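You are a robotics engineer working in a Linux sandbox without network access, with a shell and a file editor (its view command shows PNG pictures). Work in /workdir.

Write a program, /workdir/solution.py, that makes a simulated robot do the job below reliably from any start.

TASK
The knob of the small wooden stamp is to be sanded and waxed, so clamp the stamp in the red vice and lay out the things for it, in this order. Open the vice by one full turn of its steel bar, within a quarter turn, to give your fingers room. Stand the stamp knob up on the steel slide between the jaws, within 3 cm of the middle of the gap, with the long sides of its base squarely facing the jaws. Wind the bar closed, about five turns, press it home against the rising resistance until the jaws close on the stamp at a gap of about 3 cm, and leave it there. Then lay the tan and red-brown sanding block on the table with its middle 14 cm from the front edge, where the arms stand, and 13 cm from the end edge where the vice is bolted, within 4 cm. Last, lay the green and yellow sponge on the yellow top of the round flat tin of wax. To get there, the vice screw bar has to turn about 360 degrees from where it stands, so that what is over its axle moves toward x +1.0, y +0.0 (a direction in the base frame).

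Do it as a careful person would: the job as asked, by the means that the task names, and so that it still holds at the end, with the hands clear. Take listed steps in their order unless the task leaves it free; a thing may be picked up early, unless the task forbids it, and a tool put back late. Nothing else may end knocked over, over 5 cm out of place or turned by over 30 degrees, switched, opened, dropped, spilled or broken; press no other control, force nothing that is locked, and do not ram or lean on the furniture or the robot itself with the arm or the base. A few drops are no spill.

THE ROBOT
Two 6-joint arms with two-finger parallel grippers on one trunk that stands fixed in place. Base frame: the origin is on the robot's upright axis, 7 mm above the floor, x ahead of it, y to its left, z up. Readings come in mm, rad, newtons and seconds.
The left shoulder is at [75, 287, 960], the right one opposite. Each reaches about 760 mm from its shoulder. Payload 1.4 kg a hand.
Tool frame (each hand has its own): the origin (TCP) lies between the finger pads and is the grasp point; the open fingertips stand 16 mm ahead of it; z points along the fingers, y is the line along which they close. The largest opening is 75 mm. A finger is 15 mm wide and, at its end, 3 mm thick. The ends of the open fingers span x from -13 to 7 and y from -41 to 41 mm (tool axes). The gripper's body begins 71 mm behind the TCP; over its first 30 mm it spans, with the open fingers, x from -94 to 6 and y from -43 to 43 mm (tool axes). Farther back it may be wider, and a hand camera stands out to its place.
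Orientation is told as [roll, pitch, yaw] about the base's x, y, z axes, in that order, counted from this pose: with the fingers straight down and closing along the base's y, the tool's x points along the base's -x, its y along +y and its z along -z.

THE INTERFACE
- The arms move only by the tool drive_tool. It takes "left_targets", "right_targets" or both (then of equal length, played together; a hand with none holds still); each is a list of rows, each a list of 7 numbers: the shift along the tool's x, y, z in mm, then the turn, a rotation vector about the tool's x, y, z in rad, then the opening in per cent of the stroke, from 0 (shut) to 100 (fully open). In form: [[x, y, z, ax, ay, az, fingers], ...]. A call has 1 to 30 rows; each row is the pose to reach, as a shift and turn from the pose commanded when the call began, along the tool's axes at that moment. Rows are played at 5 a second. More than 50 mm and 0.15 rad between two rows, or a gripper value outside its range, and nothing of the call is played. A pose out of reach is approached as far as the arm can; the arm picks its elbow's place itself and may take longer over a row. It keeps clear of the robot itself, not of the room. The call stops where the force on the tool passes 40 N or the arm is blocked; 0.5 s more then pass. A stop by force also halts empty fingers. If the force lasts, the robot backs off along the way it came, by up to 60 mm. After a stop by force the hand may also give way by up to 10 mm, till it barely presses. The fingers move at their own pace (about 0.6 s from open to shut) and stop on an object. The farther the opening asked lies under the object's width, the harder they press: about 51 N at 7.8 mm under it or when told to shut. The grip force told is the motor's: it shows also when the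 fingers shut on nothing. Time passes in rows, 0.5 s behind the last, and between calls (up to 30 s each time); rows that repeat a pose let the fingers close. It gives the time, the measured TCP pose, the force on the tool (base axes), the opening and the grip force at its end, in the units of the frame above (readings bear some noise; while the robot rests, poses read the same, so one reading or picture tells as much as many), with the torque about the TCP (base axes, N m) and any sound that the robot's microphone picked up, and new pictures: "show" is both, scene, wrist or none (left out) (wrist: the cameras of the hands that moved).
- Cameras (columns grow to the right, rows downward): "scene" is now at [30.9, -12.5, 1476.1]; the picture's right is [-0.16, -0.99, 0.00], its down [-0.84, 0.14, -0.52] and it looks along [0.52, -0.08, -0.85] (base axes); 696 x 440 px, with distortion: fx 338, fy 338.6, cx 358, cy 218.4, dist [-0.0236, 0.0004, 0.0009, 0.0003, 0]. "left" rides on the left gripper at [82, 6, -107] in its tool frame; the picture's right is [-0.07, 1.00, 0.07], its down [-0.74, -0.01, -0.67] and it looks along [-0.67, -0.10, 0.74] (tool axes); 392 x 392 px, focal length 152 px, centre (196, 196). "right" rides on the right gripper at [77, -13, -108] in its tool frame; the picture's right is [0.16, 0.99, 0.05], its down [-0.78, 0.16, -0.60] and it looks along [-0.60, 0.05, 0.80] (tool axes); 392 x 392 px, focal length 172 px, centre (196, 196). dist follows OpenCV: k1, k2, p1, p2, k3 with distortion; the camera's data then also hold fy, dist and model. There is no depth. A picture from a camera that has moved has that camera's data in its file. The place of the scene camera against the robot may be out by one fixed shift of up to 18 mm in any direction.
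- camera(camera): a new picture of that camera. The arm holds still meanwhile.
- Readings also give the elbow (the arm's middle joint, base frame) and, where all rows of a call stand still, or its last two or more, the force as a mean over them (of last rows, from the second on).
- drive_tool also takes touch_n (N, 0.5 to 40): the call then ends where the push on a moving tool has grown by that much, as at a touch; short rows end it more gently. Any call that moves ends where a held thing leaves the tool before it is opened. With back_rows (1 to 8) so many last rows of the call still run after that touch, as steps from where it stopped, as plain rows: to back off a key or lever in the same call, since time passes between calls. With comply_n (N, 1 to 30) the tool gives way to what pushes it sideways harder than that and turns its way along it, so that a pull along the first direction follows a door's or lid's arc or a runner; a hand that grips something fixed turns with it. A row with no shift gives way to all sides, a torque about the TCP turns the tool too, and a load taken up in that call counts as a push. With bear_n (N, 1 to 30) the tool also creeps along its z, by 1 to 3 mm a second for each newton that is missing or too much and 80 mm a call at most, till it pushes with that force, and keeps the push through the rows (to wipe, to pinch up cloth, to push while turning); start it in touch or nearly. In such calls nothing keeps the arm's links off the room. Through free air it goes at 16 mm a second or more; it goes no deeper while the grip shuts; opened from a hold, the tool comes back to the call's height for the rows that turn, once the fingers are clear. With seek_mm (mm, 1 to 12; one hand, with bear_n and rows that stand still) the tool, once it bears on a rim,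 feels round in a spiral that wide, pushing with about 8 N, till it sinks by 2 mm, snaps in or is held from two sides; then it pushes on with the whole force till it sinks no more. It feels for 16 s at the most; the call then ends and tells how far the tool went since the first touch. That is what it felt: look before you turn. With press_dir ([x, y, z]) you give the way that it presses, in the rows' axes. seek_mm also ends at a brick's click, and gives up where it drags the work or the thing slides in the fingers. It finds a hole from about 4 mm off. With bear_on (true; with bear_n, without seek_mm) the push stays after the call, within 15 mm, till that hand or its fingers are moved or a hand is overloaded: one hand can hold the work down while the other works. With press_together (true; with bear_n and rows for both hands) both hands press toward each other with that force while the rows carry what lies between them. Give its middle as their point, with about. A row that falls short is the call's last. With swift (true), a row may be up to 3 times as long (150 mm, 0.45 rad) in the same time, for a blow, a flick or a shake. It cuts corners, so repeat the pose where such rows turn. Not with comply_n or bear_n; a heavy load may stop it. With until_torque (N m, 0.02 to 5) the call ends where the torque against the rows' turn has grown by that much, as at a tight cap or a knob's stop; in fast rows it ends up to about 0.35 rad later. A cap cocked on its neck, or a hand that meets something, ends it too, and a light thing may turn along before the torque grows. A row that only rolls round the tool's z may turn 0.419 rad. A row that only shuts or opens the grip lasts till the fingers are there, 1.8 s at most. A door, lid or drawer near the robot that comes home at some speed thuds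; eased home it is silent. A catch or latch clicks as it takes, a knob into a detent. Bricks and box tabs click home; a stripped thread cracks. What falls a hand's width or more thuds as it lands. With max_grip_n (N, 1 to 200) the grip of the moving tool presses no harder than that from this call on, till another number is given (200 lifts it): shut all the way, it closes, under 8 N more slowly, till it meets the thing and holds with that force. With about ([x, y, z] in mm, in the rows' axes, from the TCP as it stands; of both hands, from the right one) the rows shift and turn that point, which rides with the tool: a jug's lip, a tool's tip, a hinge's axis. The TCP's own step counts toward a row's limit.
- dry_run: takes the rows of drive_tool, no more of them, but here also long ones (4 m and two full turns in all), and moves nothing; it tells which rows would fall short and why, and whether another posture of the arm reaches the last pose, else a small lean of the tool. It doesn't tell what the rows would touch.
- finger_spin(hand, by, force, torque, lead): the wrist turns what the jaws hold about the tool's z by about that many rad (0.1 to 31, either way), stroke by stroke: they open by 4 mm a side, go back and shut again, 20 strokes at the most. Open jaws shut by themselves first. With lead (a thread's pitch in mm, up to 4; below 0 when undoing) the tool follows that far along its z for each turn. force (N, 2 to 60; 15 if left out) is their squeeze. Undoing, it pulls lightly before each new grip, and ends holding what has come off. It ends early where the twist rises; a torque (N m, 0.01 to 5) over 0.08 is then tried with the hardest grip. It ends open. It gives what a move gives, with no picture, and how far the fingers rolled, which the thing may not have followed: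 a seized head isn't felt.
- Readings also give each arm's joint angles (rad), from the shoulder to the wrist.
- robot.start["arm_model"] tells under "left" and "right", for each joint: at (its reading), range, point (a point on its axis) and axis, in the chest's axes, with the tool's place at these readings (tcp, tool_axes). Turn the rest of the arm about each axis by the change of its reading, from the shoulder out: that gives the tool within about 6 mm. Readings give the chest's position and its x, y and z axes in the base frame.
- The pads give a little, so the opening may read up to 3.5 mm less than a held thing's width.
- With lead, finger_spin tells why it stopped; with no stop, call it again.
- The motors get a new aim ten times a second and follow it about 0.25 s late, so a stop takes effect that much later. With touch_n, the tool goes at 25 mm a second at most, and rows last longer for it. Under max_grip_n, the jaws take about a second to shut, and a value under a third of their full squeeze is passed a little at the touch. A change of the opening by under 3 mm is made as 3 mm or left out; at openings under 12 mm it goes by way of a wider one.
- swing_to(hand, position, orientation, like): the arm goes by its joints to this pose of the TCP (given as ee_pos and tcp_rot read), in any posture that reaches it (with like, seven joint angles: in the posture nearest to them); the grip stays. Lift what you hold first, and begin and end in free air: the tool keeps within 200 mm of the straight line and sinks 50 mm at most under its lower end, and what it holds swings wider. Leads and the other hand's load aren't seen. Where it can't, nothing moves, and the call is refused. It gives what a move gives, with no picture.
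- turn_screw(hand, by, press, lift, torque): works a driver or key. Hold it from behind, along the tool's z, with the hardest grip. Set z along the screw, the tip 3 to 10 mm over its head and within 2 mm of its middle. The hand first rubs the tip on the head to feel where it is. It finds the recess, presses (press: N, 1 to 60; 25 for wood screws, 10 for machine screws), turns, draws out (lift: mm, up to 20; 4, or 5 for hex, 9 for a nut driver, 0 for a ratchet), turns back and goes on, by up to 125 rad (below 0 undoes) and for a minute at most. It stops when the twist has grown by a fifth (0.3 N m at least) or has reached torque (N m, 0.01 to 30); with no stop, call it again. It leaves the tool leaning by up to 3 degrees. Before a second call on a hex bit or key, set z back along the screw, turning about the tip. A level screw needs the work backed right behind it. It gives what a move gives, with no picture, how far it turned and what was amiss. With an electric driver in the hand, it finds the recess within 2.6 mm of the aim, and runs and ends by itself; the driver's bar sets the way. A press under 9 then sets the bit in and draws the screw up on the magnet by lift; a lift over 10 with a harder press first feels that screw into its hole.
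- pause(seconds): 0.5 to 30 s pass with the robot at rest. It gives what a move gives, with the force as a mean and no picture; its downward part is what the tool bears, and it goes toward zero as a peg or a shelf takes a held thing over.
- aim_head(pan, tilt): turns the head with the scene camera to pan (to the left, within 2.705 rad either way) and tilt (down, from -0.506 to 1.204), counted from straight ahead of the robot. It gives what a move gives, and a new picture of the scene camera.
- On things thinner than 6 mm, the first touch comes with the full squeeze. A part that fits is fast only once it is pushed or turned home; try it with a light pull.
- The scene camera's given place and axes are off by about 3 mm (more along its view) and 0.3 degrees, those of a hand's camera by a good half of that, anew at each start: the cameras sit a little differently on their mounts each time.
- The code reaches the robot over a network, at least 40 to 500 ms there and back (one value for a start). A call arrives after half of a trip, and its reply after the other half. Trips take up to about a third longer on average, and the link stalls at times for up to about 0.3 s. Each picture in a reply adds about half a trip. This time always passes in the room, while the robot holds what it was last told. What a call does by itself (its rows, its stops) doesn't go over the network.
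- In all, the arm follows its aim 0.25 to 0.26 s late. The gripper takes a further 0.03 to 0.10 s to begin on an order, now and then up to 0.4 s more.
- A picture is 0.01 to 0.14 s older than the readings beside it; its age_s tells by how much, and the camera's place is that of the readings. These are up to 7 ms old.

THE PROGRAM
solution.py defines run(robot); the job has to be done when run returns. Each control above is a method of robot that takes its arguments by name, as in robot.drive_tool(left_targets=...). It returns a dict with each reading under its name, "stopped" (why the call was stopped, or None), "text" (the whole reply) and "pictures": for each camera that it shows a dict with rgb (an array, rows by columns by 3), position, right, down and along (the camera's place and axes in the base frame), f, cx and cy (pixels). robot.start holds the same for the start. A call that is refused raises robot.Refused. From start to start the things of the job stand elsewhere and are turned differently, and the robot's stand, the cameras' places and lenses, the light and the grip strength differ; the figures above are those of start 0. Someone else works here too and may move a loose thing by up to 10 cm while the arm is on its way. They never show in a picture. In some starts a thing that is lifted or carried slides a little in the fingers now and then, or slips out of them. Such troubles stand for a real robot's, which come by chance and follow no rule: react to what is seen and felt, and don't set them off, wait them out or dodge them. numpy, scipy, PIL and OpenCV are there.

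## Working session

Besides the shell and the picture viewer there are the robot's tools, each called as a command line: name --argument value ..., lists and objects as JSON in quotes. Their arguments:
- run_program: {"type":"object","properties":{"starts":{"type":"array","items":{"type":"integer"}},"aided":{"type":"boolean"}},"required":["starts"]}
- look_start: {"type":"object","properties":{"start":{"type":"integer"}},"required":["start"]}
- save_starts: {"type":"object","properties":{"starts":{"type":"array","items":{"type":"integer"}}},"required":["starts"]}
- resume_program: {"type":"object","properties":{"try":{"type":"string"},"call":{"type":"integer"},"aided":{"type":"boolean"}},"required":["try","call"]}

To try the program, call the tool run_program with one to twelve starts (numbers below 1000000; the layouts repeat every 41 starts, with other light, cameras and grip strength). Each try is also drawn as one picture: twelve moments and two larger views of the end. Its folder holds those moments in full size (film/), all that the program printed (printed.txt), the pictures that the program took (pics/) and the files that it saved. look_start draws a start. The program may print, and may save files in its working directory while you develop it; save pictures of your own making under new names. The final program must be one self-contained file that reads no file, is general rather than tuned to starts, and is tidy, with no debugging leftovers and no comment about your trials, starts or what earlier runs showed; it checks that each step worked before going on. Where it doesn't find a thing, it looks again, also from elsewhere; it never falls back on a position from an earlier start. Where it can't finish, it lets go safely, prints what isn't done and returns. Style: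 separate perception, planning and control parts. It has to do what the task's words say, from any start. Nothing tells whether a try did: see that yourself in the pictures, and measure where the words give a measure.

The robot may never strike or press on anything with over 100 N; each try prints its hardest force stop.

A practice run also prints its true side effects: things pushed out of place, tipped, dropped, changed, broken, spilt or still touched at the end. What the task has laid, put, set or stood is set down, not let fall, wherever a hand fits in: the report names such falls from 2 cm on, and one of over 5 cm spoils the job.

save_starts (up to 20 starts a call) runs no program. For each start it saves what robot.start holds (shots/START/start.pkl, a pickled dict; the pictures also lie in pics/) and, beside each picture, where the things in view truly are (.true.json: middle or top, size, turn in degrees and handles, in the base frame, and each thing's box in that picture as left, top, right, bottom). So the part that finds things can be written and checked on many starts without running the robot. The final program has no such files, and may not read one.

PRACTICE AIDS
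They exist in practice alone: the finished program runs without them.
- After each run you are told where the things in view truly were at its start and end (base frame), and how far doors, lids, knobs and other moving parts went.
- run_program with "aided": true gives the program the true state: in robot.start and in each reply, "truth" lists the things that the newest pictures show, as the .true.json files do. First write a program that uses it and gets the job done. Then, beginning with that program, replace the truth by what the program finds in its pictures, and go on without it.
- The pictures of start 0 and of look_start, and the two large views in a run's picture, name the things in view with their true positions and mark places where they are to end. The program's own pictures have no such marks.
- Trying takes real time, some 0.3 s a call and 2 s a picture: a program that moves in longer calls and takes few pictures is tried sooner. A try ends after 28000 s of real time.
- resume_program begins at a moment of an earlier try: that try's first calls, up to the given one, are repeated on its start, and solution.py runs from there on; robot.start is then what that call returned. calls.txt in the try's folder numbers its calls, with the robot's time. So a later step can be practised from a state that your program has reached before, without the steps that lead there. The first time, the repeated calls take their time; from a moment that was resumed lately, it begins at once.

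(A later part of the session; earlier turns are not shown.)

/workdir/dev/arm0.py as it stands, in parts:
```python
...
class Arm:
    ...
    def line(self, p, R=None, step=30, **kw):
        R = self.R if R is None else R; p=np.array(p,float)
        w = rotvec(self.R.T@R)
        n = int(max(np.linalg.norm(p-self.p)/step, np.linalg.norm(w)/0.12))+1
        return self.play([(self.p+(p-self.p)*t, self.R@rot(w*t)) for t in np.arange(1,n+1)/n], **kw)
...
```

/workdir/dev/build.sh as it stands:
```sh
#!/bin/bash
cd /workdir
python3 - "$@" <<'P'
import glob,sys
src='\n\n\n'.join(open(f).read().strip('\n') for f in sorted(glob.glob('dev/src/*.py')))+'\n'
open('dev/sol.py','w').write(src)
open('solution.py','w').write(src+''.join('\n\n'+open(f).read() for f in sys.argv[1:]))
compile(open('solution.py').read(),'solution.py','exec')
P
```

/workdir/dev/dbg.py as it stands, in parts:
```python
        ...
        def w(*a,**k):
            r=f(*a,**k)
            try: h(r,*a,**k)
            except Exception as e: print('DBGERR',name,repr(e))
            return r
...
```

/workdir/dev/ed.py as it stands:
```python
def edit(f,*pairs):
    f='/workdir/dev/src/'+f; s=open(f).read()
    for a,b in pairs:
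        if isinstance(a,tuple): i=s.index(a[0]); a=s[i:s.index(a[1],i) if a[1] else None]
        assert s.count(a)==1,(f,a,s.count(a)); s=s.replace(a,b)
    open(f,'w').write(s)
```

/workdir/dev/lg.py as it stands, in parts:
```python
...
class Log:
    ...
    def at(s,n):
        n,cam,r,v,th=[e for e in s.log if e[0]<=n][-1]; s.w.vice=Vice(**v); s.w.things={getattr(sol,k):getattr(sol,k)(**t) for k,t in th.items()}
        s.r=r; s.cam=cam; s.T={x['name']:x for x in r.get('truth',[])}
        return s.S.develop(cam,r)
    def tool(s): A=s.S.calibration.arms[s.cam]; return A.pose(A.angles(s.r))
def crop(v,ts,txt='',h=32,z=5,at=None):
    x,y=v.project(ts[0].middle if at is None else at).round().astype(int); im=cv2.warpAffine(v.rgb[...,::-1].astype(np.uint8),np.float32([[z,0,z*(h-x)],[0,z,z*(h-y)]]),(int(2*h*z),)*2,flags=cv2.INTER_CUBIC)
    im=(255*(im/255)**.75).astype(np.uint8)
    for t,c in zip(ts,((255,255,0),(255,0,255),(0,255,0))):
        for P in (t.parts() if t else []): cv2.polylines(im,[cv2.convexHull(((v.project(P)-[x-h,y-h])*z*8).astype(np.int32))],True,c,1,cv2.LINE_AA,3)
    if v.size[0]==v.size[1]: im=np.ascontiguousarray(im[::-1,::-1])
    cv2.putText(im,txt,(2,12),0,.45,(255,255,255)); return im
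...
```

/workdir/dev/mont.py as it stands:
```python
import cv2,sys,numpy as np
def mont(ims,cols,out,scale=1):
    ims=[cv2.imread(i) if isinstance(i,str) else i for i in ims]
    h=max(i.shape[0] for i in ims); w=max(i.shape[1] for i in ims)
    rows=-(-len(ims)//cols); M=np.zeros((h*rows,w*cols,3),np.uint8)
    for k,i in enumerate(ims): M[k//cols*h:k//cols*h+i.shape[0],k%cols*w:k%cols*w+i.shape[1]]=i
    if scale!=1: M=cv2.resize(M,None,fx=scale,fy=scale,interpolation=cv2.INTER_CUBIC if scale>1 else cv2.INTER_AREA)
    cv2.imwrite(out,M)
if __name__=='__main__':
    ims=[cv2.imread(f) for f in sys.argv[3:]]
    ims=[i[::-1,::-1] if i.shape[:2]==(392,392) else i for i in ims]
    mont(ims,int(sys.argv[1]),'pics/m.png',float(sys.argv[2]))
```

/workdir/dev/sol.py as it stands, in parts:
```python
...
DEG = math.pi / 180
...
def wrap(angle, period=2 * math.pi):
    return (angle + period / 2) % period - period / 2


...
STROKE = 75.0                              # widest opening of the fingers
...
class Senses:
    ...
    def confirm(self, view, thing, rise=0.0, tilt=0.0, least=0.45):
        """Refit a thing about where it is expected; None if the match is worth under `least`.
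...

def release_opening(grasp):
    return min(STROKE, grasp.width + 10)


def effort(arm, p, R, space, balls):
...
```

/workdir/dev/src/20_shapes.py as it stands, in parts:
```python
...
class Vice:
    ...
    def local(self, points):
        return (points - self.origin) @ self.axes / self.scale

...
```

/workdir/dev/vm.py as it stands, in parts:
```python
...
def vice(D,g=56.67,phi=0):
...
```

```bash
cd /workdir && tail -20 runs/036_start254/dbg.txt | head -7; grep -E "^#5(2[0-9]) " runs/036_start254/trace.txt | cut -c1-190; echo; grep -E "^#5(8[5-9]|9[0-9]) " runs/031_start233/trace.txt | cut -c1-190; cat dev/lg.py; sed -n 518,542p runs/036_start254/calls.txt | cut -c1-150
```

```text
#502  past q0.90 m76 [7. 5. 1.] q0.90 m76 [7. 5. 1.]
#502  held q0.20 m25 [-239  117   32] y-69 t0 (array([ 1. , -2.4,  1.3]), array([ 0. ,  0.5, -0.1]))
#516 SET sanding block True [-236  113   -3] y-69 t1 off [ 3.8 -2.3 -2.7]
#519 loc sanding block [-233  117    0] y-69 t0
#520 loc sponge [-130  364    0] y83 t0
#521 loc tin [-290  273    0] y33 t0
#544 TAKE sponge left cost 1.8 False width 74.8 of 69
#522 l grip<take<move [-553.1  674.   240.6] aim [-1.4  0.2  3.7] dq [  0  -2 -12   7   9  -3] w 73.1 F [-0.5 -0.4  1.7] sp 72
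#523 l travel<close_in<take [-139.4  370.9  127.6] aim [ 0.2  0.8 -3.5] dq [ 0  9 -2  1  5 -6] w 73.1 F [ 0.   0.2 -1.1] sp 22
#525 l nudge<settle<close_in [-138.4  372.1  114.5] aim [0.8 3.6 4.4] dq [  6 -15   9 -11   5   3] w 73.1 F [0.3 0.5 1.3] sp 26
#526 l nudge<settle<close_in [-137.9  379.1   94.2] aim [0.5 3.  6.7] dq [  5 -18   4  -6   4   8] w 73.1 F [0.1 0.4 2.1] sp 34
#527 l nudge<settle<close_in [-138.8  384.2   82.4] aim [0.3 0.9 5.3] dq [  0 -12  -1   1   4   2] w 73.1 F [-0.1  0.3  1.7] sp 40
#528 l nudge<settle<close_in [-142.3  385.1   67.5] aim [1.6 1.4 3.3] dq [ 2 -6 -2 -3  0  2] w 73.1 F [0.1 0.1 1. ] sp 47

#585 l nudge<settle<close_in [-201.9  313.2   75. ] aim [-0.3 -1.8 -5.5] dq [-4 17 -9  3  0 -8] w 74.9 F [-0.1  0.  -1.5] sp 29
#586 l nudge<settle<close_in [-200.8  309.8   63.5] aim [-1.4 -0.5 -8.3] dq [-2 18  1 -4  2 -8] w 74.9 F [ 0.1  0.2 -2.4] sp 32
#587 l trim<settle<close_in [-200.9  310.2   60.9] aim [-2.3  0.3 -8.2] dq [ 1 15  5 -3 -1 -1] w 74.9 F [ 0.1  0.1 -2.4] sp 33
#589 l nudge<settle<take [-208.1  310.5   49.7] aim [ 3.4 -0.5  7.7] dq [  0 -18   2  -8  -2   0] w 74.9 F [ 0.3 -0.2  2.2] sp 39
#590 l trim<settle<take [-205.8  310.1   52.8] aim [ 3.8 -0.9  7.1] dq [ -2 -15   0  -9   0  -1] w 74.9 F [ 0.3 -0.2  2. ] sp 39
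#591 l nudge<settle<take [-203.3  310.    40.9] aim [ -1.3  -0.9 -10.7] dq [-2 23  1 -7  0  0] w 74.9 F [ 0.3  0.1 -3.3] sp 43
#592 l nudge<settle<take [-206.5  309.1   16.4] aim [-0.6 -0.3 -6.7] dq [ -1  13   4 -10   1   1] w 74.9 F [ 0.4  0.1 -2.2] sp 47
#593 l trim<settle<take [-205.8  309.5   17.7] aim [ 0.1 -0.  -4.4] dq [ 0 11 -2 -4  1  1] w 74.9 F [ 0.2  0.1 -1.4] sp 46
#594 l trim<settle<take [-204.7  309.4   19.7] aim [-0.3  0.3 -4.1] dq [ 0  9  0 -4  1  2] w 74.9 F [ 0.2  0.1 -1.3] sp 45
#595 l grip<take<move [-205.1  309.5   18.5] aim [ 0.1  0.2 -2.8] dq [ 0  9 -5  0  1  0] w 28.8 F [ 0.   0.1 -0.8] sp 45
#596 l grip<holding<take [-205.1  309.5   18.5] aim [ 0.1  0.2 -2.8] dq [ 0  9 -5  0  1  0] w 28.8 F [ 0.   0.1 -0.8] sp 45
#597 l take<move<bring [-207.3  309.5   53.5] aim [ 2.2 -0.1 10. ] dq [  0 -28  10  -9   0   0] w 28.8 F [ 0.3 -0.2  2.8] sp 32
#598 l grip<holding<take [-207.3  309.5   53.5] aim [ 2.2 -0.1 10. ] dq [  0 -28  10  -9   0   0] w 28.8 F [ 0.3 -0.2  2.8] sp 32
#599 l carry<move<bring [-326.3  343.3   88.1] aim [-2.   1.1 -4.5] dq [ 1  9  6 -4  6 -4] w 28.8 F [ 0.1  0.4 -2.1] sp 137
from t13 import *
import sol,pickle,sys,glob
from mont import mont
from t21 import L,draw,Q
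class Log:
    def __init__(s,d):
        s.D=D=pickle.load(open(glob.glob(f'runs/{d}/log.pkl')[0],'rb')); s.log=D['log']; s.w=Workplace(None,D['corner'],{},D['clutter'])
        s.S=Senses(L(s.log[0][2]),{k:Kinematics(k) for k in('left','right')},s.w); c=s.S.calibration; c.x=D['x']
        for k,a in c.arms.items(): a.offset,a.shift=c.errors(k)[:6],c.errors(k)[6:9]
        for e in s.log[2:14]: s.at(e[0])
    def at(s,n):
        n,cam,r,v,th=[e for e in s.log if e[0]<=n][-1]; s.w.vice=Vice(**v); s.w.things={getattr(sol,k):getattr(sol,k)(**t) for k,t in th.items()}
        s.r=r; s.cam=cam; s.T={x['name']:x for x in r.get('truth',[])}
        return s.S.develop(cam,r)
    def tool(s): A=s.S.calibration.arms[s.cam]; return A.pose(A.angles(s.r))
def crop(v,ts,txt='',h=32,z=5,at=None):
    x,y=v.project(ts[0].middle if at is None else at).round().astype(int); im=cv2.warpAffine(v.rgb[...,::-1].astype(np.uint8),np.float32([[z,0,z*(h-x)],[0,z,z*(h-y)]]),(int(2*h*z),)*2,flags=cv2.INTER_CUBIC)
    im=(255*(im/255)**.75).astype(np.uint8)
    for t,c in zip(ts,((255,255,0),(255,0,255),(0,255,0))):
        for P in (t.parts() if t else []): cv2.polylines(im,[cv2.convexHull(((v.project(P)-[x-h,y-h])*z*8).astype(np.int32))],True,c,1,cv2.LINE_AA,3)
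    if v.size[0]==v.size[1]: im=np.ascontiguousarray(im[::-1,::-1])
    cv2.putText(im,txt,(2,12),0,.45,(255,255,255)); return im
if __name__=='__main__':
    ims=[]
    for a in sys.argv[2:]:
        if '_' in a: g=Log(a); print([(e[0],e[1][0]) for e in g.log if e[0]>40]) if len(sys.argv)==3 else 0
        else: v=g.at(int(a)); ims.append(draw(v,[],a)); 
    if ims: mont([i[24:416,152:544] if i.shape[1]>400 else i for i in ims],min(len(ims),4),'pics/m.png',float(sys.argv[1]))
518 691.5 s swing_to
519 692.6 s aim_head
520 700.0 s aim_head
521 706.1 s aim_head
522 713.1 s drive_tool
523 717.5 s drive_tool
524 717.5 s camera
525 718.9 s drive_tool
526 719.9 s drive_tool
527 720.8 s drive_tool
528 721.8 s drive_tool
529 721.8 s camera
530 723.2 s drive_tool
531 724.0 s drive_tool
532 724.8 s drive_tool
533 725.5 s drive_tool
534 726.7 s drive_tool
535 727.6 s drive_tool
536 728.4 s drive_tool
537 729.2 s drive_tool
538 730.0 s drive_tool
539 734.3 s drive_tool
540 735.9 s drive_tool
541 737.9 s drive_tool
542 739.0 s drive_tool
```

```bash
cd /workdir && cat > dev/t48.py <<'E'
# hover views before the sponge take, with the refit and its numbers
from lg import *
import re
ims=[]
for d in sys.argv[1:]:
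    g=Log(d); line=[l for l in open(f'runs/{d}/dbg.txt') if 'TAKE sponge' in l][0]; N=int(line[1:4])
    ns=[e[0] for e in g.log if e[0]<N and e[1]!='scene'][-2:]
    t=None
    for n in ns:
        v=g.at(n); t0=t or g.w.things[Sponge]; t=g.S.confirm(v,t0,rise=2 if t else 3,least=0.1); p,R=g.tool()
        print(d,n,g.w.vice.local(t.p),'%.0f'%(wrap(t.yaw-g.w.vice.yaw,np.pi)/DEG),t.size,'in tool',(t.middle-p)@R,'lean %.0f'%(math.acos(-R[2,2])/DEG),'ytilt %.1f'%(R[2,1]/DEG),line[-22:-1])
        ims.append(crop(v,[t],d[-3:]+' '+str(n),h=100,z=1.5))
mont(ims,4,'pics/m.png',1)
E
python3 dev/t48.py 036_start254 031_start233 036_start253 036_start257
```

```text
036_start254 524 [-133.2  368.6   -4.1] 83 [100.4  68.7  33.8] in tool [  1.5   4.5 116.4] lean 10 ytilt -0.5 alse width 74.8 of 69
036_start254 529 [-134.8  369.    -5.3] 83 [100.4  68.7  33.8] in tool [ 5.3  0.6 56.2] lean 10 ytilt 0.1 alse width 74.8 of 69
031_start233 582 [-193.1  294.7   -3.4] -82 [99.  67.7 33.3] in tool [  1.    0.3 111.4] lean 10 ytilt 0.7 True width 28.8 of 68
031_start233 588 [-196.5  293.5   -3.8] -82 [99.  67.7 33.3] in tool [ 4.5 -4.5 48.1] lean 10 ytilt 0.1 True width 28.8 of 68
036_start253 517 [-119.9  359.8   -1.7] -70 [100.4  68.7  33.8] in tool [  5.3   4.2 114.8] lean 10 ytilt 0.7 True width 61.2 of 69
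036_start253 523 [-122.2  359.8   -1.9] -70 [100.4  68.7  33.8] in tool [ 6.8 -3.2 53.8] lean 10 ytilt 0.0 True width 61.2 of 69
036_start257 537 [-136.9  301.8   -1.4] 26 [100.2  68.5  33.7] in tool [  9.8  -2.8 113. ] lean 20 ytilt -0.2 True width 57.6 of 69
036_start257 542 [-136.   301.3   -1.1] 26 [100.2  68.5  33.7] in tool [13.2 -1.3 49.6] lean 20 ytilt 0.1 True width 57.6 of 69
```

View /workdir/pics/m.png

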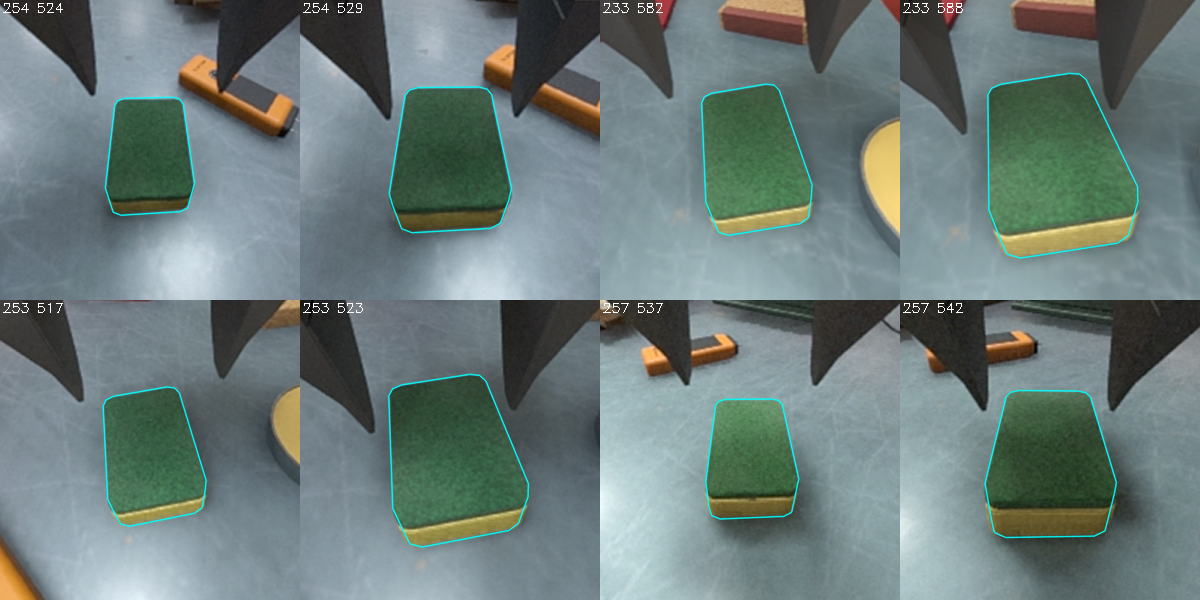

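```bash
cd /workdir && python3 - <<'E'
import sys; sys.path.insert(0,'dev')
from ed import edit
edit('54_grasps.py',('''def release_opening(grasp):
    return min(STROKE, grasp.width + 10)
''','''def release_opening(grasp):
    """Never just short of the full stroke, as the gripper may leave out so small a rest."""
    return grasp.width + 10 if grasp.width + 14 < STROKE else STROKE
'''))
E
sed -i 's/as the gripper may leave out so small a rest\./as the gripper ignores very small changes./' dev/src/54_grasps.py
dev/build.sh && cmp solution.py dev/sol.py && awk 'length>100{print FNR}' solution.py; md5sum solution.py
```

```text
f3058ddd044d51ff70a5abcece3245bb  solution.py
```

run_program --starts '[258,259,260,261,262,263,264,265,266,267,268,269]'

```text
start 258: the program ran to its end; ended at 877 s after 613 calls; force stops 0; side effects: none; picture: runs/037_start258/film.png
truly, at the start (base frame, mm): vice screw bar middle [696.0, -176.0, 852.0], turned to 3400.0 degrees (shut 0.0, open 200.0); grade stamp middle [511.0, 131.0, 844.0], turned 170.0 degrees; vice jaw middle [696.0, -99.0, 877.0], slid to 58.9 (shut 0.0, open 83.0); sanding block middle [683.0, 154.0, 819.0], turned 91.0 degrees; right front corner of the table top [456.0, 193.0, 805.0], turned -91.0 degrees; scouring sponge middle [536.0, 228.0, 821.0]; tin of table wax middle [399.0, 336.0, 815.0], turned -126.0 degrees; moisture meter middle [703.0, 417.0, 818.0], turned -91.0 degrees
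truly, at the end (base frame, mm): vice screw bar middle [696.0, -145.0, 852.0], turned to 1619.7 degrees (shut 0.0, open 200.0); grade stamp middle [688.0, -53.0, 910.0], turned 173.0 degrees; vice jaw middle [697.0, -68.0, 877.0], slid to 28.1 (shut 0.0, open 83.0); sanding block middle [456.0, 83.0, 819.0], turned 103.0 degrees; right front corner of the table top [456.0, 193.0, 805.0], turned -91.0 degrees; scouring sponge middle [400.0, 334.0, 843.0]; tin of table wax middle [399.0, 336.0, 816.0], turned -126.0 degrees
truly, parts that move: vice screw bar turns from 0 (shut) to 200 (open) degrees: 3400 at the start, 1619.7 to 3766.1 on the way, 1619.7 at the end; vice jaw slides from 0 (shut) to 83 (open) mm: 58.9 at the start, 28.1 to 65.3 on the way, 28.1 at the end; sander switch turns from -22 (shut) to 22 (open) degrees: -22 at the start, -22 to -22 on the way, -22 at the end; sanding disc turns from 0 (shut) to 360 (open) degrees: 0 at the start, 0 to 0 on the way, 0 at the end
The job is done.

start 259: the program ran to its end; ended at 922 s after 589 calls; force stops 0; side effects: none; picture: runs/037_start259/film.png
truly, at the start (base frame, mm): vice screw bar middle [677.0, -184.0, 801.0], turned to 3400.0 degrees (shut 0.0, open 200.0); grade stamp middle [521.0, 92.0, 793.0], turned -153.0 degrees; vice jaw middle [672.0, -111.0, 824.0], slid to 55.2 (shut 0.0, open 78.0); sanding block middle [625.0, 181.0, 771.0], turned 114.0 degrees; right front corner of the table top [426.0, 143.0, 756.0], turned -86.0 degrees; scouring sponge middle [473.0, 172.0, 772.0]; tin of table wax middle [426.0, 299.0, 766.0], turned 122.0 degrees; moisture meter middle [599.0, 397.0, 769.0], turned -116.0 degrees
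truly, at the end (base frame, mm): vice screw bar middle [675.0, -155.0, 801.0], turned to 1633.7 degrees (shut 0.0, open 200.0); grade stamp middle [668.0, -71.0, 854.0], turned 179.0 degrees; vice jaw middle [670.0, -82.0, 824.0], slid to 26.5 (shut 0.0, open 78.0); sanding block middle [441.0, 49.0, 771.0], turned 112.0 degrees; right front corner of the table top [426.0, 143.0, 756.0], turned -86.0 degrees; scouring sponge middle [430.0, 299.0, 792.0]; tin of table wax middle [426.0, 299.0, 766.0], turned 122.0 degrees
truly, parts that move: vice screw bar turns from 0 (shut) to 200 (open) degrees: 3400 at the start, 1633.7 to 3753.6 on the way, 1633.7 at the end; vice jaw slides from 0 (shut) to 78 (open) mm: 55.2 at the start, 26.5 to 60.9 on the way, 26.5 at the end; sander switch turns from -22 (shut) to 22 (open) degrees: -22 at the start, -22 to -22 on the way, -22 at the end; sanding disc turns from 0 (shut) to 360 (open) degrees: 0 at the start, 0 to 0 on the way, 0 at the end; moisture meter power key slides from 0 (shut) to 1 (open) mm: -0 at the start, -0 to -0 on the way, -0 at the end
The job is done.

start 260: the program ran to its end; ended at 964 s after 564 calls; force stops 0; side effects: none; picture: runs/037_start260/film.png
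truly, at the start (base frame, mm): vice screw bar middle [575.0, -282.0, 837.0], turned to 3400.0 degrees (shut 0.0, open 200.0); grade stamp middle [469.0, 49.0, 829.0], turned 49.0 degrees; vice jaw middle [581.0, -205.0, 861.0], slid to 58.0 (shut 0.0, open 82.0); sanding block middle [619.0, 135.0, 804.0], turned 96.0 degrees; right front corner of the table top [365.0, 97.0, 790.0], turned -95.0 degrees; scouring sponge middle [433.0, 155.0, 806.0]; tin of table wax middle [298.0, 156.0, 800.0], turned 90.0 degrees; moisture meter power key middle [632.0, 354.0, 815.0], slid to -0.0 (shut 0.0, open 2.0); moisture meter middle [661.0, 338.0, 803.0], turned -29.0 degrees; blue-stained slat middle [812.0, 472.0, 841.0], turned -2.0 degrees
truly, at the end (base frame, mm): vice screw bar middle [578.0, -251.0, 837.0], turned to 1615.7 degrees (shut 0.0, open 200.0); grade stamp middle [587.0, -161.0, 893.0], turned -14.0 degrees; vice jaw middle [584.0, -175.0, 861.0], slid to 27.6 (shut 0.0, open 82.0); sanding block middle [363.0, -6.0, 804.0], turned 95.0 degrees; right front corner of the table top [365.0, 97.0, 790.0], turned -95.0 degrees; scouring sponge middle [300.0, 157.0, 828.0]; tin of table wax middle [298.0, 156.0, 800.0], turned 90.0 degrees
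truly, parts that move: vice screw bar turns from 0 (shut) to 200 (open) degrees: 3400 at the start, 1615.7 to 3754.7 on the way, 1615.7 at the end; vice jaw slides from 0 (shut) to 82 (open) mm: 58 at the start, 27.6 to 64.1 on the way, 27.6 at the end; moisture meter power key slides from 0 (shut) to 2 (open) mm: -0 at the start, -0 to -0 on the way, -0 at the end; sander switch turns from -22 (shut) to 22 (open) degrees: -22 at the start, -22 to -22 on the way, -22 at the end; sanding disc turns from 0 (shut) to 360 (open) degrees: 0 at the start, 0 to 0 on the way, 0 at the end
The job is done.

start 261: the program ran to its end; ended at 782 s after 560 calls; force stops 0; side effects: none; picture: runs/037_start261/film.png
truly, at the start (base frame, mm): vice screw bar middle [619.0, -205.0, 787.0], turned to 3400.0 degrees (shut 0.0, open 200.0); grade stamp middle [452.0, 76.0, 779.0], turned 66.0 degrees; vice jaw middle [621.0, -133.0, 810.0], slid to 54.6 (shut 0.0, open 77.0); sanding block middle [676.0, 172.0, 756.0], turned -11.0 degrees; right front corner of the table top [404.0, 141.0, 742.0], turned -92.0 degrees; scouring sponge middle [490.0, 214.0, 758.0]; tin of table wax middle [322.0, 203.0, 752.0], turned 50.0 degrees
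truly, at the end (base frame, mm): vice screw bar middle [620.0, -177.0, 787.0], turned to 1636.2 degrees (shut 0.0, open 200.0); grade stamp middle [620.0, -93.0, 839.0], turned 0.0 degrees; vice jaw middle [622.0, -105.0, 810.0], slid to 26.3 (shut 0.0, open 77.0); sanding block middle [418.0, 52.0, 756.0], turned -12.0 degrees; right front corner of the table top [404.0, 141.0, 742.0], turned -92.0 degrees; scouring sponge middle [325.0, 209.0, 778.0]; tin of table wax middle [322.0, 203.0, 752.0], turned 50.0 degrees
truly, parts that move: vice screw bar turns from 0 (shut) to 200 (open) degrees: 3400 at the start, 1636.2 to 3752 on the way, 1636.2 at the end; vice jaw slides from 0 (shut) to 77 (open) mm: 54.6 at the start, 26.3 to 60.3 on the way, 26.3 at the end; sander switch turns from -22 (shut) to 22 (open) degrees: -22 at the start, -22 to -22 on the way, -22 at the end; moisture meter power key slides from 0 (shut) to 1 (open) mm: -0 at the start, -0 to -0 on the way, -0 at the end; sanding disc turns from 0 (shut) to 360 (open) degrees: 0 at the start, 0 to 0 on the way, 0 at the end
The job is done.

start 262: the program ran to its end; ended at 876 s after 573 calls; force stops 0; side effects: none; picture: runs/037_start262/film.png
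truly, at the start (base frame, mm): vice screw bar middle [711.0, -267.0, 875.0], turned to 3400.0 degrees (shut 0.0, open 200.0); grade stamp middle [505.0, -17.0, 867.0], turned -144.0 degrees; vice jaw middle [709.0, -188.0, 900.0], slid to 59.6 (shut 0.0, open 84.0); sanding block middle [696.0, 178.0, 841.0], turned -96.0 degrees; right front corner of the table top [452.0, 95.0, 827.0], turned -88.0 degrees; scouring sponge middle [541.0, 200.0, 844.0]; tin of table wax middle [350.0, 255.0, 838.0], turned 89.0 degrees; moisture meter power key middle [740.0, 367.0, 853.0], slid to -0.0 (shut 0.0, open 2.0); moisture meter middle [755.0, 337.0, 840.0], turned -63.0 degrees
truly, at the end (base frame, mm): vice screw bar middle [710.0, -235.0, 875.0], turned to 1623.3 degrees (shut 0.0, open 200.0); grade stamp middle [703.0, -142.0, 933.0], turned -172.0 degrees; vice jaw middle [708.0, -157.0, 900.0], slid to 28.5 (shut 0.0, open 84.0); sanding block middle [456.0, -18.0, 841.0], turned -60.0 degrees; right front corner of the table top [452.0, 95.0, 827.0], turned -88.0 degrees; scouring sponge middle [348.0, 253.0, 866.0]; tin of table wax middle [350.0, 255.0, 838.0], turned 89.0 degrees
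truly, parts that move: vice screw bar turns from 0 (shut) to 200 (open) degrees: 3400 at the start, 1623.3 to 3750.2 on the way, 1623.3 at the end; vice jaw slides from 0 (shut) to 84 (open) mm: 59.6 at the start, 28.5 to 65.7 on the way, 28.5 at the end; moisture meter power key slides from 0 (shut) to 2 (open) mm: -0 at the start, -0 to -0 on the way, -0 at the end; sander switch turns from -22 (shut) to 22 (open) degrees: -22 at the start, -22 to -22 on the way, -22 at the end; sanding disc turns from 0 (shut) to 360 (open) degrees: 0 at the start, 0 to 0 on the way, 0 at the end
The job is done.

start 263: the program ran to its end; ended at 894 s after 567 calls; force stops 0; side effects: none; picture: runs/037_start263/film.png
truly, at the start (base frame, mm): vice screw bar middle [652.0, -270.0, 871.0], turned to 3400.0 degrees (shut 0.0, open 200.0); grade stamp middle [470.0, -119.0, 863.0], turned -143.0 degrees; vice jaw middle [653.0, -192.0, 896.0], slid to 59.2 (shut 0.0, open 84.0); sanding block middle [618.0, 96.0, 838.0], turned 85.0 degrees; right front corner of the table top [411.0, 100.0, 823.0], turned -91.0 degrees; scouring sponge middle [537.0, 237.0, 840.0]; tin of table wax middle [341.0, 167.0, 834.0], turned -150.0 degrees; moisture meter middle [641.0, 383.0, 837.0], turned -33.0 degrees
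truly, at the end (base frame, mm): vice screw bar middle [652.0, -239.0, 871.0], turned to 1623.8 degrees (shut 0.0, open 200.0); grade stamp middle [650.0, -146.0, 929.0], turned -176.0 degrees; vice jaw middle [653.0, -161.0, 896.0], slid to 28.3 (shut 0.0, open 84.0); sanding block middle [412.0, -18.0, 838.0], turned 97.0 degrees; right front corner of the table top [411.0, 100.0, 823.0], turned -91.0 degrees; scouring sponge middle [348.0, 163.0, 862.0]; tin of table wax middle [341.0, 167.0, 834.0], turned -150.0 degrees
truly, parts that move: vice screw bar turns from 0 (shut) to 200 (open) degrees: 3400 at the start, 1623.8 to 3750.6 on the way, 1623.8 at the end; vice jaw slides from 0 (shut) to 84 (open) mm: 59.2 at the start, 28.3 to 65.3 on the way, 28.3 at the end; sander switch turns from -22 (shut) to 22 (open) degrees: -22 at the start, -22 to -22 on the way, -22 at the end; moisture meter power key slides from 0 (shut) to 2 (open) mm: -0 at the start, -0 to -0 on the way, -0 at the end; sanding disc turns from 0 (shut) to 360 (open) degrees: 0 at the start, 0 to 0 on the way, 0 at the end
The job is done.

start 264: the program ran to its end; ended at 915 s after 610 calls; force stops 0; side effects: none; picture: runs/037_start264/film.png
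truly, at the start (base frame, mm): vice screw bar middle [734.0, -145.0, 849.0], turned to 3400.0 degrees (shut 0.0, open 200.0); grade stamp middle [559.0, 119.0, 841.0], turned -45.0 degrees; vice jaw middle [729.0, -69.0, 873.0], slid to 57.7 (shut 0.0, open 81.0); sanding block middle [675.0, 231.0, 816.0], turned 79.0 degrees; right front corner of the table top [471.0, 197.0, 802.0], turned -86.0 degrees; scouring sponge middle [531.0, 306.0, 819.0]; tin of table wax middle [382.0, 282.0, 813.0], turned 31.0 degrees; moisture meter middle [720.0, 485.0, 815.0], turned -46.0 degrees
truly, at the end (base frame, mm): vice screw bar middle [732.0, -115.0, 849.0], turned to 1627.7 degrees (shut 0.0, open 200.0); grade stamp middle [717.0, -25.0, 905.0], turned 4.0 degrees; vice jaw middle [727.0, -39.0, 873.0], slid to 27.6 (shut 0.0, open 81.0); sanding block middle [482.0, 95.0, 816.0], turned 70.0 degrees; right front corner of the table top [471.0, 197.0, 802.0], turned -86.0 degrees; scouring sponge middle [383.0, 285.0, 840.0]; tin of table wax middle [382.0, 282.0, 813.0], turned 31.0 degrees
truly, parts that move: vice screw bar turns from 0 (shut) to 200 (open) degrees: 3400 at the start, 1627.7 to 3756.5 on the way, 1627.7 at the end; vice jaw slides from 0 (shut) to 81 (open) mm: 57.7 at the start, 27.6 to 63.8 on the way, 27.6 at the end; sander switch turns from -22 (shut) to 22 (open) degrees: -22 at the start, -22 to -22 on the way, -22 at the end; sanding disc turns from 0 (shut) to 360 (open) degrees: 0 at the start, 0 to 0 on the way, 0 at the end; moisture meter power key slides from 0 (shut) to 2 (open) mm: -0 at the start, -0 to -0 on the way, -0 at the end
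The job is done.

start 265: the program ran to its end; ended at 1023 s after 618 calls; force stops 0; side effects: none; picture: runs/037_start265/film.png
truly, at the start (base frame, mm): vice screw bar middle [683.0, -221.0, 873.0], turned to 3400.0 degrees (shut 0.0, open 200.0); grade stamp middle [534.0, -24.0, 865.0], turned -85.0 degrees; vice jaw middle [686.0, -142.0, 898.0], slid to 59.6 (shut 0.0, open 84.0); sanding block middle [757.0, 193.0, 841.0], turned -84.0 degrees; right front corner of the table top [449.0, 157.0, 825.0], turned -92.0 degrees; scouring sponge middle [571.0, 247.0, 842.0]; tin of table wax middle [376.0, 258.0, 836.0], turned 58.0 degrees; moisture meter middle [709.0, 376.0, 838.0], turned -20.0 degrees
truly, at the end (base frame, mm): vice screw bar middle [684.0, -190.0, 873.0], turned to 1636.5 degrees (shut 0.0, open 200.0); grade stamp middle [681.0, -98.0, 930.0], turned 1.0 degrees; vice jaw middle [687.0, -111.0, 898.0], slid to 28.7 (shut 0.0, open 84.0); sanding block middle [441.0, 44.0, 841.0], turned -68.0 degrees; right front corner of the table top [449.0, 157.0, 825.0], turned -92.0 degrees; scouring sponge middle [384.0, 254.0, 864.0]; tin of table wax middle [376.0, 258.0, 836.0], turned 58.0 degrees
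truly, parts that move: vice screw bar turns from 0 (shut) to 200 (open) degrees: 3400 at the start, 1636.5 to 3754.9 on the way, 1636.5 at the end; vice jaw slides from 0 (shut) to 84 (open) mm: 59.6 at the start, 28.7 to 65.8 on the way, 28.7 at the end; sander switch turns from -22 (shut) to 22 (open) degrees: -22 at the start, -22 to -22 on the way, -22 at the end; moisture meter power key slides from 0 (shut) to 2 (open) mm: -0 at the start, -0 to -0 on the way, -0 at the end; sanding disc turns from 0 (shut) to 360 (open) degrees: 0 at the start, 0 to 0 on the way, 0 at the end
The job is done.

start 266: the program ran to its end; ended at 689 s after 502 calls; force stops 0; side effects: none; picture: runs/037_start266/film.png
truly, at the start (base frame, mm): vice screw bar middle [305.0, -562.0, 799.0], turned to 3400.0 degrees (shut 0.0, open 200.0); grade stamp middle [379.0, -251.0, 791.0], turned 81.0 degrees; vice jaw middle [354.0, -509.0, 822.0], slid to 54.7 (shut 0.0, open 77.0); sanding block middle [548.0, -371.0, 768.0], turned -127.0 degrees; right front corner of the table top [371.0, -158.0, 755.0], turned -133.0 degrees; scouring sponge middle [528.0, -172.0, 770.0]; tin of table wax middle [470.0, -55.0, 765.0], turned -38.0 degrees
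truly, at the end (base frame, mm): vice screw bar middle [324.0, -541.0, 799.0], turned to 1636.2 degrees (shut 0.0, open 200.0); grade stamp middle [380.0, -479.0, 851.0], turned 136.0 degrees; vice jaw middle [374.0, -488.0, 822.0], slid to 26.3 (shut 0.0, open 77.0); sanding block middle [314.0, -231.0, 768.0], turned -127.0 degrees; right front corner of the table top [371.0, -158.0, 755.0], turned -133.0 degrees; scouring sponge middle [471.0, -51.0, 791.0]; tin of table wax middle [470.0, -55.0, 765.0], turned -38.0 degrees
truly, parts that move: vice screw bar turns from 0 (shut) to 200 (open) degrees: 3400 at the start, 1636.2 to 3755.2 on the way, 1636.2 at the end; vice jaw slides from 0 (shut) to 77 (open) mm: 54.7 at the start, 26.3 to 60.5 on the way, 26.3 at the end; sander switch turns from -22 (shut) to 22 (open) degrees: -22 at the start, -22 to -22 on the way, -22 at the end; sanding disc turns from 0 (shut) to 360 (open) degrees: 0 at the start, 0 to 0 on the way, 0 at the end; moisture meter power key slides from 0 (shut) to 1 (open) mm: -0 at the start, -0 to -0 on the way, -0 at the end
The job is done.

start 267: the program ran to its end; ended at 930 s after 641 calls; force stops 0; side effects: none; picture: runs/037_start267/film.png
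truly, at the start (base frame, mm): vice screw bar middle [706.0, -217.0, 864.0], turned to 3400.0 degrees (shut 0.0, open 200.0); grade stamp middle [547.0, 60.0, 856.0], turned 91.0 degrees; vice jaw middle [701.0, -139.0, 889.0], slid to 59.1 (shut 0.0, open 83.0); sanding block middle [765.0, 254.0, 831.0], turned -73.0 degrees; right front corner of the table top [435.0, 130.0, 816.0], turned -86.0 degrees; scouring sponge middle [524.0, 250.0, 833.0]; tin of table wax middle [369.0, 208.0, 827.0], turned -121.0 degrees; moisture meter middle [599.0, 414.0, 830.0], turned -87.0 degrees
truly, at the end (base frame, mm): vice screw bar middle [704.0, -186.0, 864.0], turned to 1628.5 degrees (shut 0.0, open 200.0); grade stamp middle [695.0, -94.0, 922.0], turned 5.0 degrees; vice jaw middle [698.0, -109.0, 889.0], slid to 28.3 (shut 0.0, open 83.0); sanding block middle [443.0, 19.0, 831.0], turned -73.0 degrees; right front corner of the table top [435.0, 130.0, 816.0], turned -86.0 degrees; scouring sponge middle [372.0, 206.0, 855.0]; tin of table wax middle [369.0, 208.0, 827.0], turned -121.0 degrees
truly, parts that move: vice screw bar turns from 0 (shut) to 200 (open) degrees: 3400 at the start, 1628.5 to 3760.6 on the way, 1628.5 at the end; vice jaw slides from 0 (shut) to 83 (open) mm: 59.1 at the start, 28.3 to 65.3 on the way, 28.3 at the end; sander switch turns from -22 (shut) to 22 (open) degrees: -22 at the start, -22 to -22 on the way, -22 at the end; moisture meter power key slides from 0 (shut) to 2 (open) mm: -0 at the start, -0 to -0 on the way, -0 at the end; sanding disc turns from 0 (shut) to 360 (open) degrees: 0 at the start, 0 to 0 on the way, 0 at the end
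The job is done.

start 268: the program ran to its end; ended at 903 s after 589 calls; force stops 0; side effects: none; picture: runs/037_start268/film.png
truly, at the start (base frame, mm): vice screw bar middle [706.0, -147.0, 854.0], turned to 3400.0 degrees (shut 0.0, open 200.0); grade stamp middle [544.0, 9.0, 846.0], turned -158.0 degrees; vice jaw middle [704.0, -70.0, 879.0], slid to 58.5 (shut 0.0, open 83.0); sanding block middle [661.0, 232.0, 822.0], turned -141.0 degrees; right front corner of the table top [455.0, 210.0, 807.0], turned -89.0 degrees; scouring sponge middle [497.0, 275.0, 824.0]; tin of table wax middle [382.0, 262.0, 818.0], turned -116.0 degrees; moisture meter middle [698.0, 450.0, 820.0], turned -26.0 degrees
truly, at the end (base frame, mm): vice screw bar middle [706.0, -117.0, 854.0], turned to 1619.5 degrees (shut 0.0, open 200.0); grade stamp middle [698.0, -27.0, 910.0], turned 172.0 degrees; vice jaw middle [704.0, -40.0, 879.0], slid to 27.9 (shut 0.0, open 83.0); sanding block middle [455.0, 100.0, 822.0], turned -171.0 degrees; right front corner of the table top [455.0, 210.0, 807.0], turned -89.0 degrees; scouring sponge middle [385.0, 258.0, 845.0]; tin of table wax middle [382.0, 262.0, 818.0], turned -116.0 degrees
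truly, parts that move: vice screw bar turns from 0 (shut) to 200 (open) degrees: 3400 at the start, 1619.5 to 3753.8 on the way, 1619.5 at the end; vice jaw slides from 0 (shut) to 83 (open) mm: 58.5 at the start, 27.9 to 64.6 on the way, 27.9 at the end; sander switch turns from -22 (shut) to 22 (open) degrees: -22 at the start, -22 to -22 on the way, -22 at the end; sanding disc turns from 0 (shut) to 360 (open) degrees: 0 at the start, 0 to 0 on the way, 0 at the end
The job is done.

start 269: the program ran to its end; ended at 829 s after 592 calls; force stops 0; side effects: none; picture: runs/037_start269/film.png
truly, at the start (base frame, mm): vice screw bar middle [646.0, -186.0, 793.0], turned to 3400.0 degrees (shut 0.0, open 200.0); grade stamp middle [475.0, 32.0, 785.0], turned 19.0 degrees; vice jaw middle [641.0, -114.0, 816.0], slid to 54.5 (shut 0.0, open 77.0); sanding block middle [659.0, 163.0, 762.0], turned 176.0 degrees; right front corner of the table top [399.0, 138.0, 748.0], turned -86.0 degrees; scouring sponge middle [511.0, 158.0, 764.0]; tin of table wax middle [359.0, 279.0, 758.0], turned 92.0 degrees
truly, at the end (base frame, mm): vice screw bar middle [644.0, -158.0, 793.0], turned to 1634.6 degrees (shut 0.0, open 200.0); grade stamp middle [633.0, -75.0, 845.0], turned 8.0 degrees; vice jaw middle [639.0, -86.0, 816.0], slid to 26.2 (shut 0.0, open 77.0); sanding block middle [419.0, 48.0, 762.0], turned 174.0 degrees; right front corner of the table top [399.0, 138.0, 748.0], turned -86.0 degrees; scouring sponge middle [362.0, 279.0, 784.0]; tin of table wax middle [359.0, 279.0, 758.0], turned 92.0 degrees
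truly, parts that move: vice screw bar turns from 0 (shut) to 200 (open) degrees: 3400 at the start, 1634.6 to 3752.8 on the way, 1634.6 at the end; vice jaw slides from 0 (shut) to 77 (open) mm: 54.5 at the start, 26.2 to 60.2 on the way, 26.2 at the end; sander switch turns from -22 (shut) to 22 (open) degrees: -22 at the start, -22 to -22 on the way, -22 at the end; moisture meter power key slides from 0 (shut) to 1 (open) mm: -0 at the start, -0 to -0 on the way, -0 at the end; sanding disc turns from 0 (shut) to 360 (open) degrees: 0 at the start, 0 to 0 on the way, 0 at the end
The job is done.
```

View /workdir/runs/037_start269/film.png

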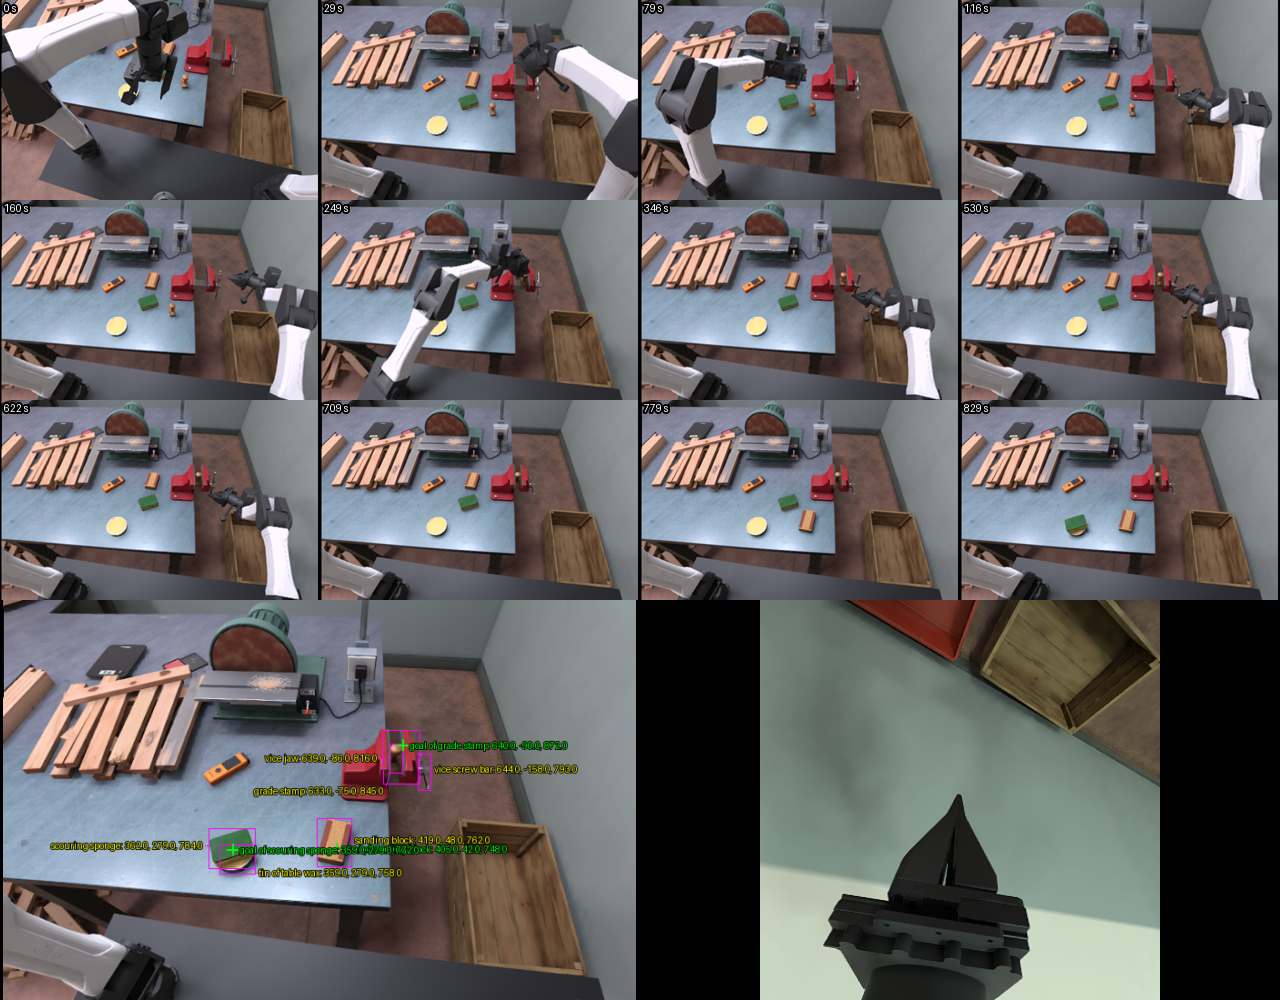

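```bash
cd /workdir; for d in runs/037_*; do echo $d $(grep -c aim_head $d/calls.txt) $(grep aim_head $d/calls.txt | cut -d' ' -f1 | tr '\n' ' '); done; cut -d' ' -f4- runs/037_*/calls.txt | sort | uniq -c | sort -rn | head
```

```text
runs/037_start258 11 7 8 9 35 101 516 538 576 577 578 613
runs/037_start259 10 7 8 9 37 103 510 548 549 550 589
runs/037_start260 11 7 8 9 34 100 466 487 528 529 530 564
runs/037_start261 10 7 8 9 38 105 480 520 521 522 560
runs/037_start262 11 7 8 9 35 102 494 512 542 543 544 573
runs/037_start263 11 7 8 9 34 100 469 489 523 524 525 567
runs/037_start264 11 7 8 9 35 102 516 535 571 572 573 610
runs/037_start265 13 7 8 9 36 101 501 520 559 560 561 580 581 618
runs/037_start266 10 7 8 9 36 102 429 465 466 467 502
runs/037_start267 12 7 8 9 35 103 522 543 561 602 603 604 641
runs/037_start268 10 7 8 9 35 100 517 553 554 555 589
runs/037_start269 10 7 8 9 35 102 518 555 556 557 592
   6127 drive_tool
    654 camera
    130 aim_head
    107 swing_to
```

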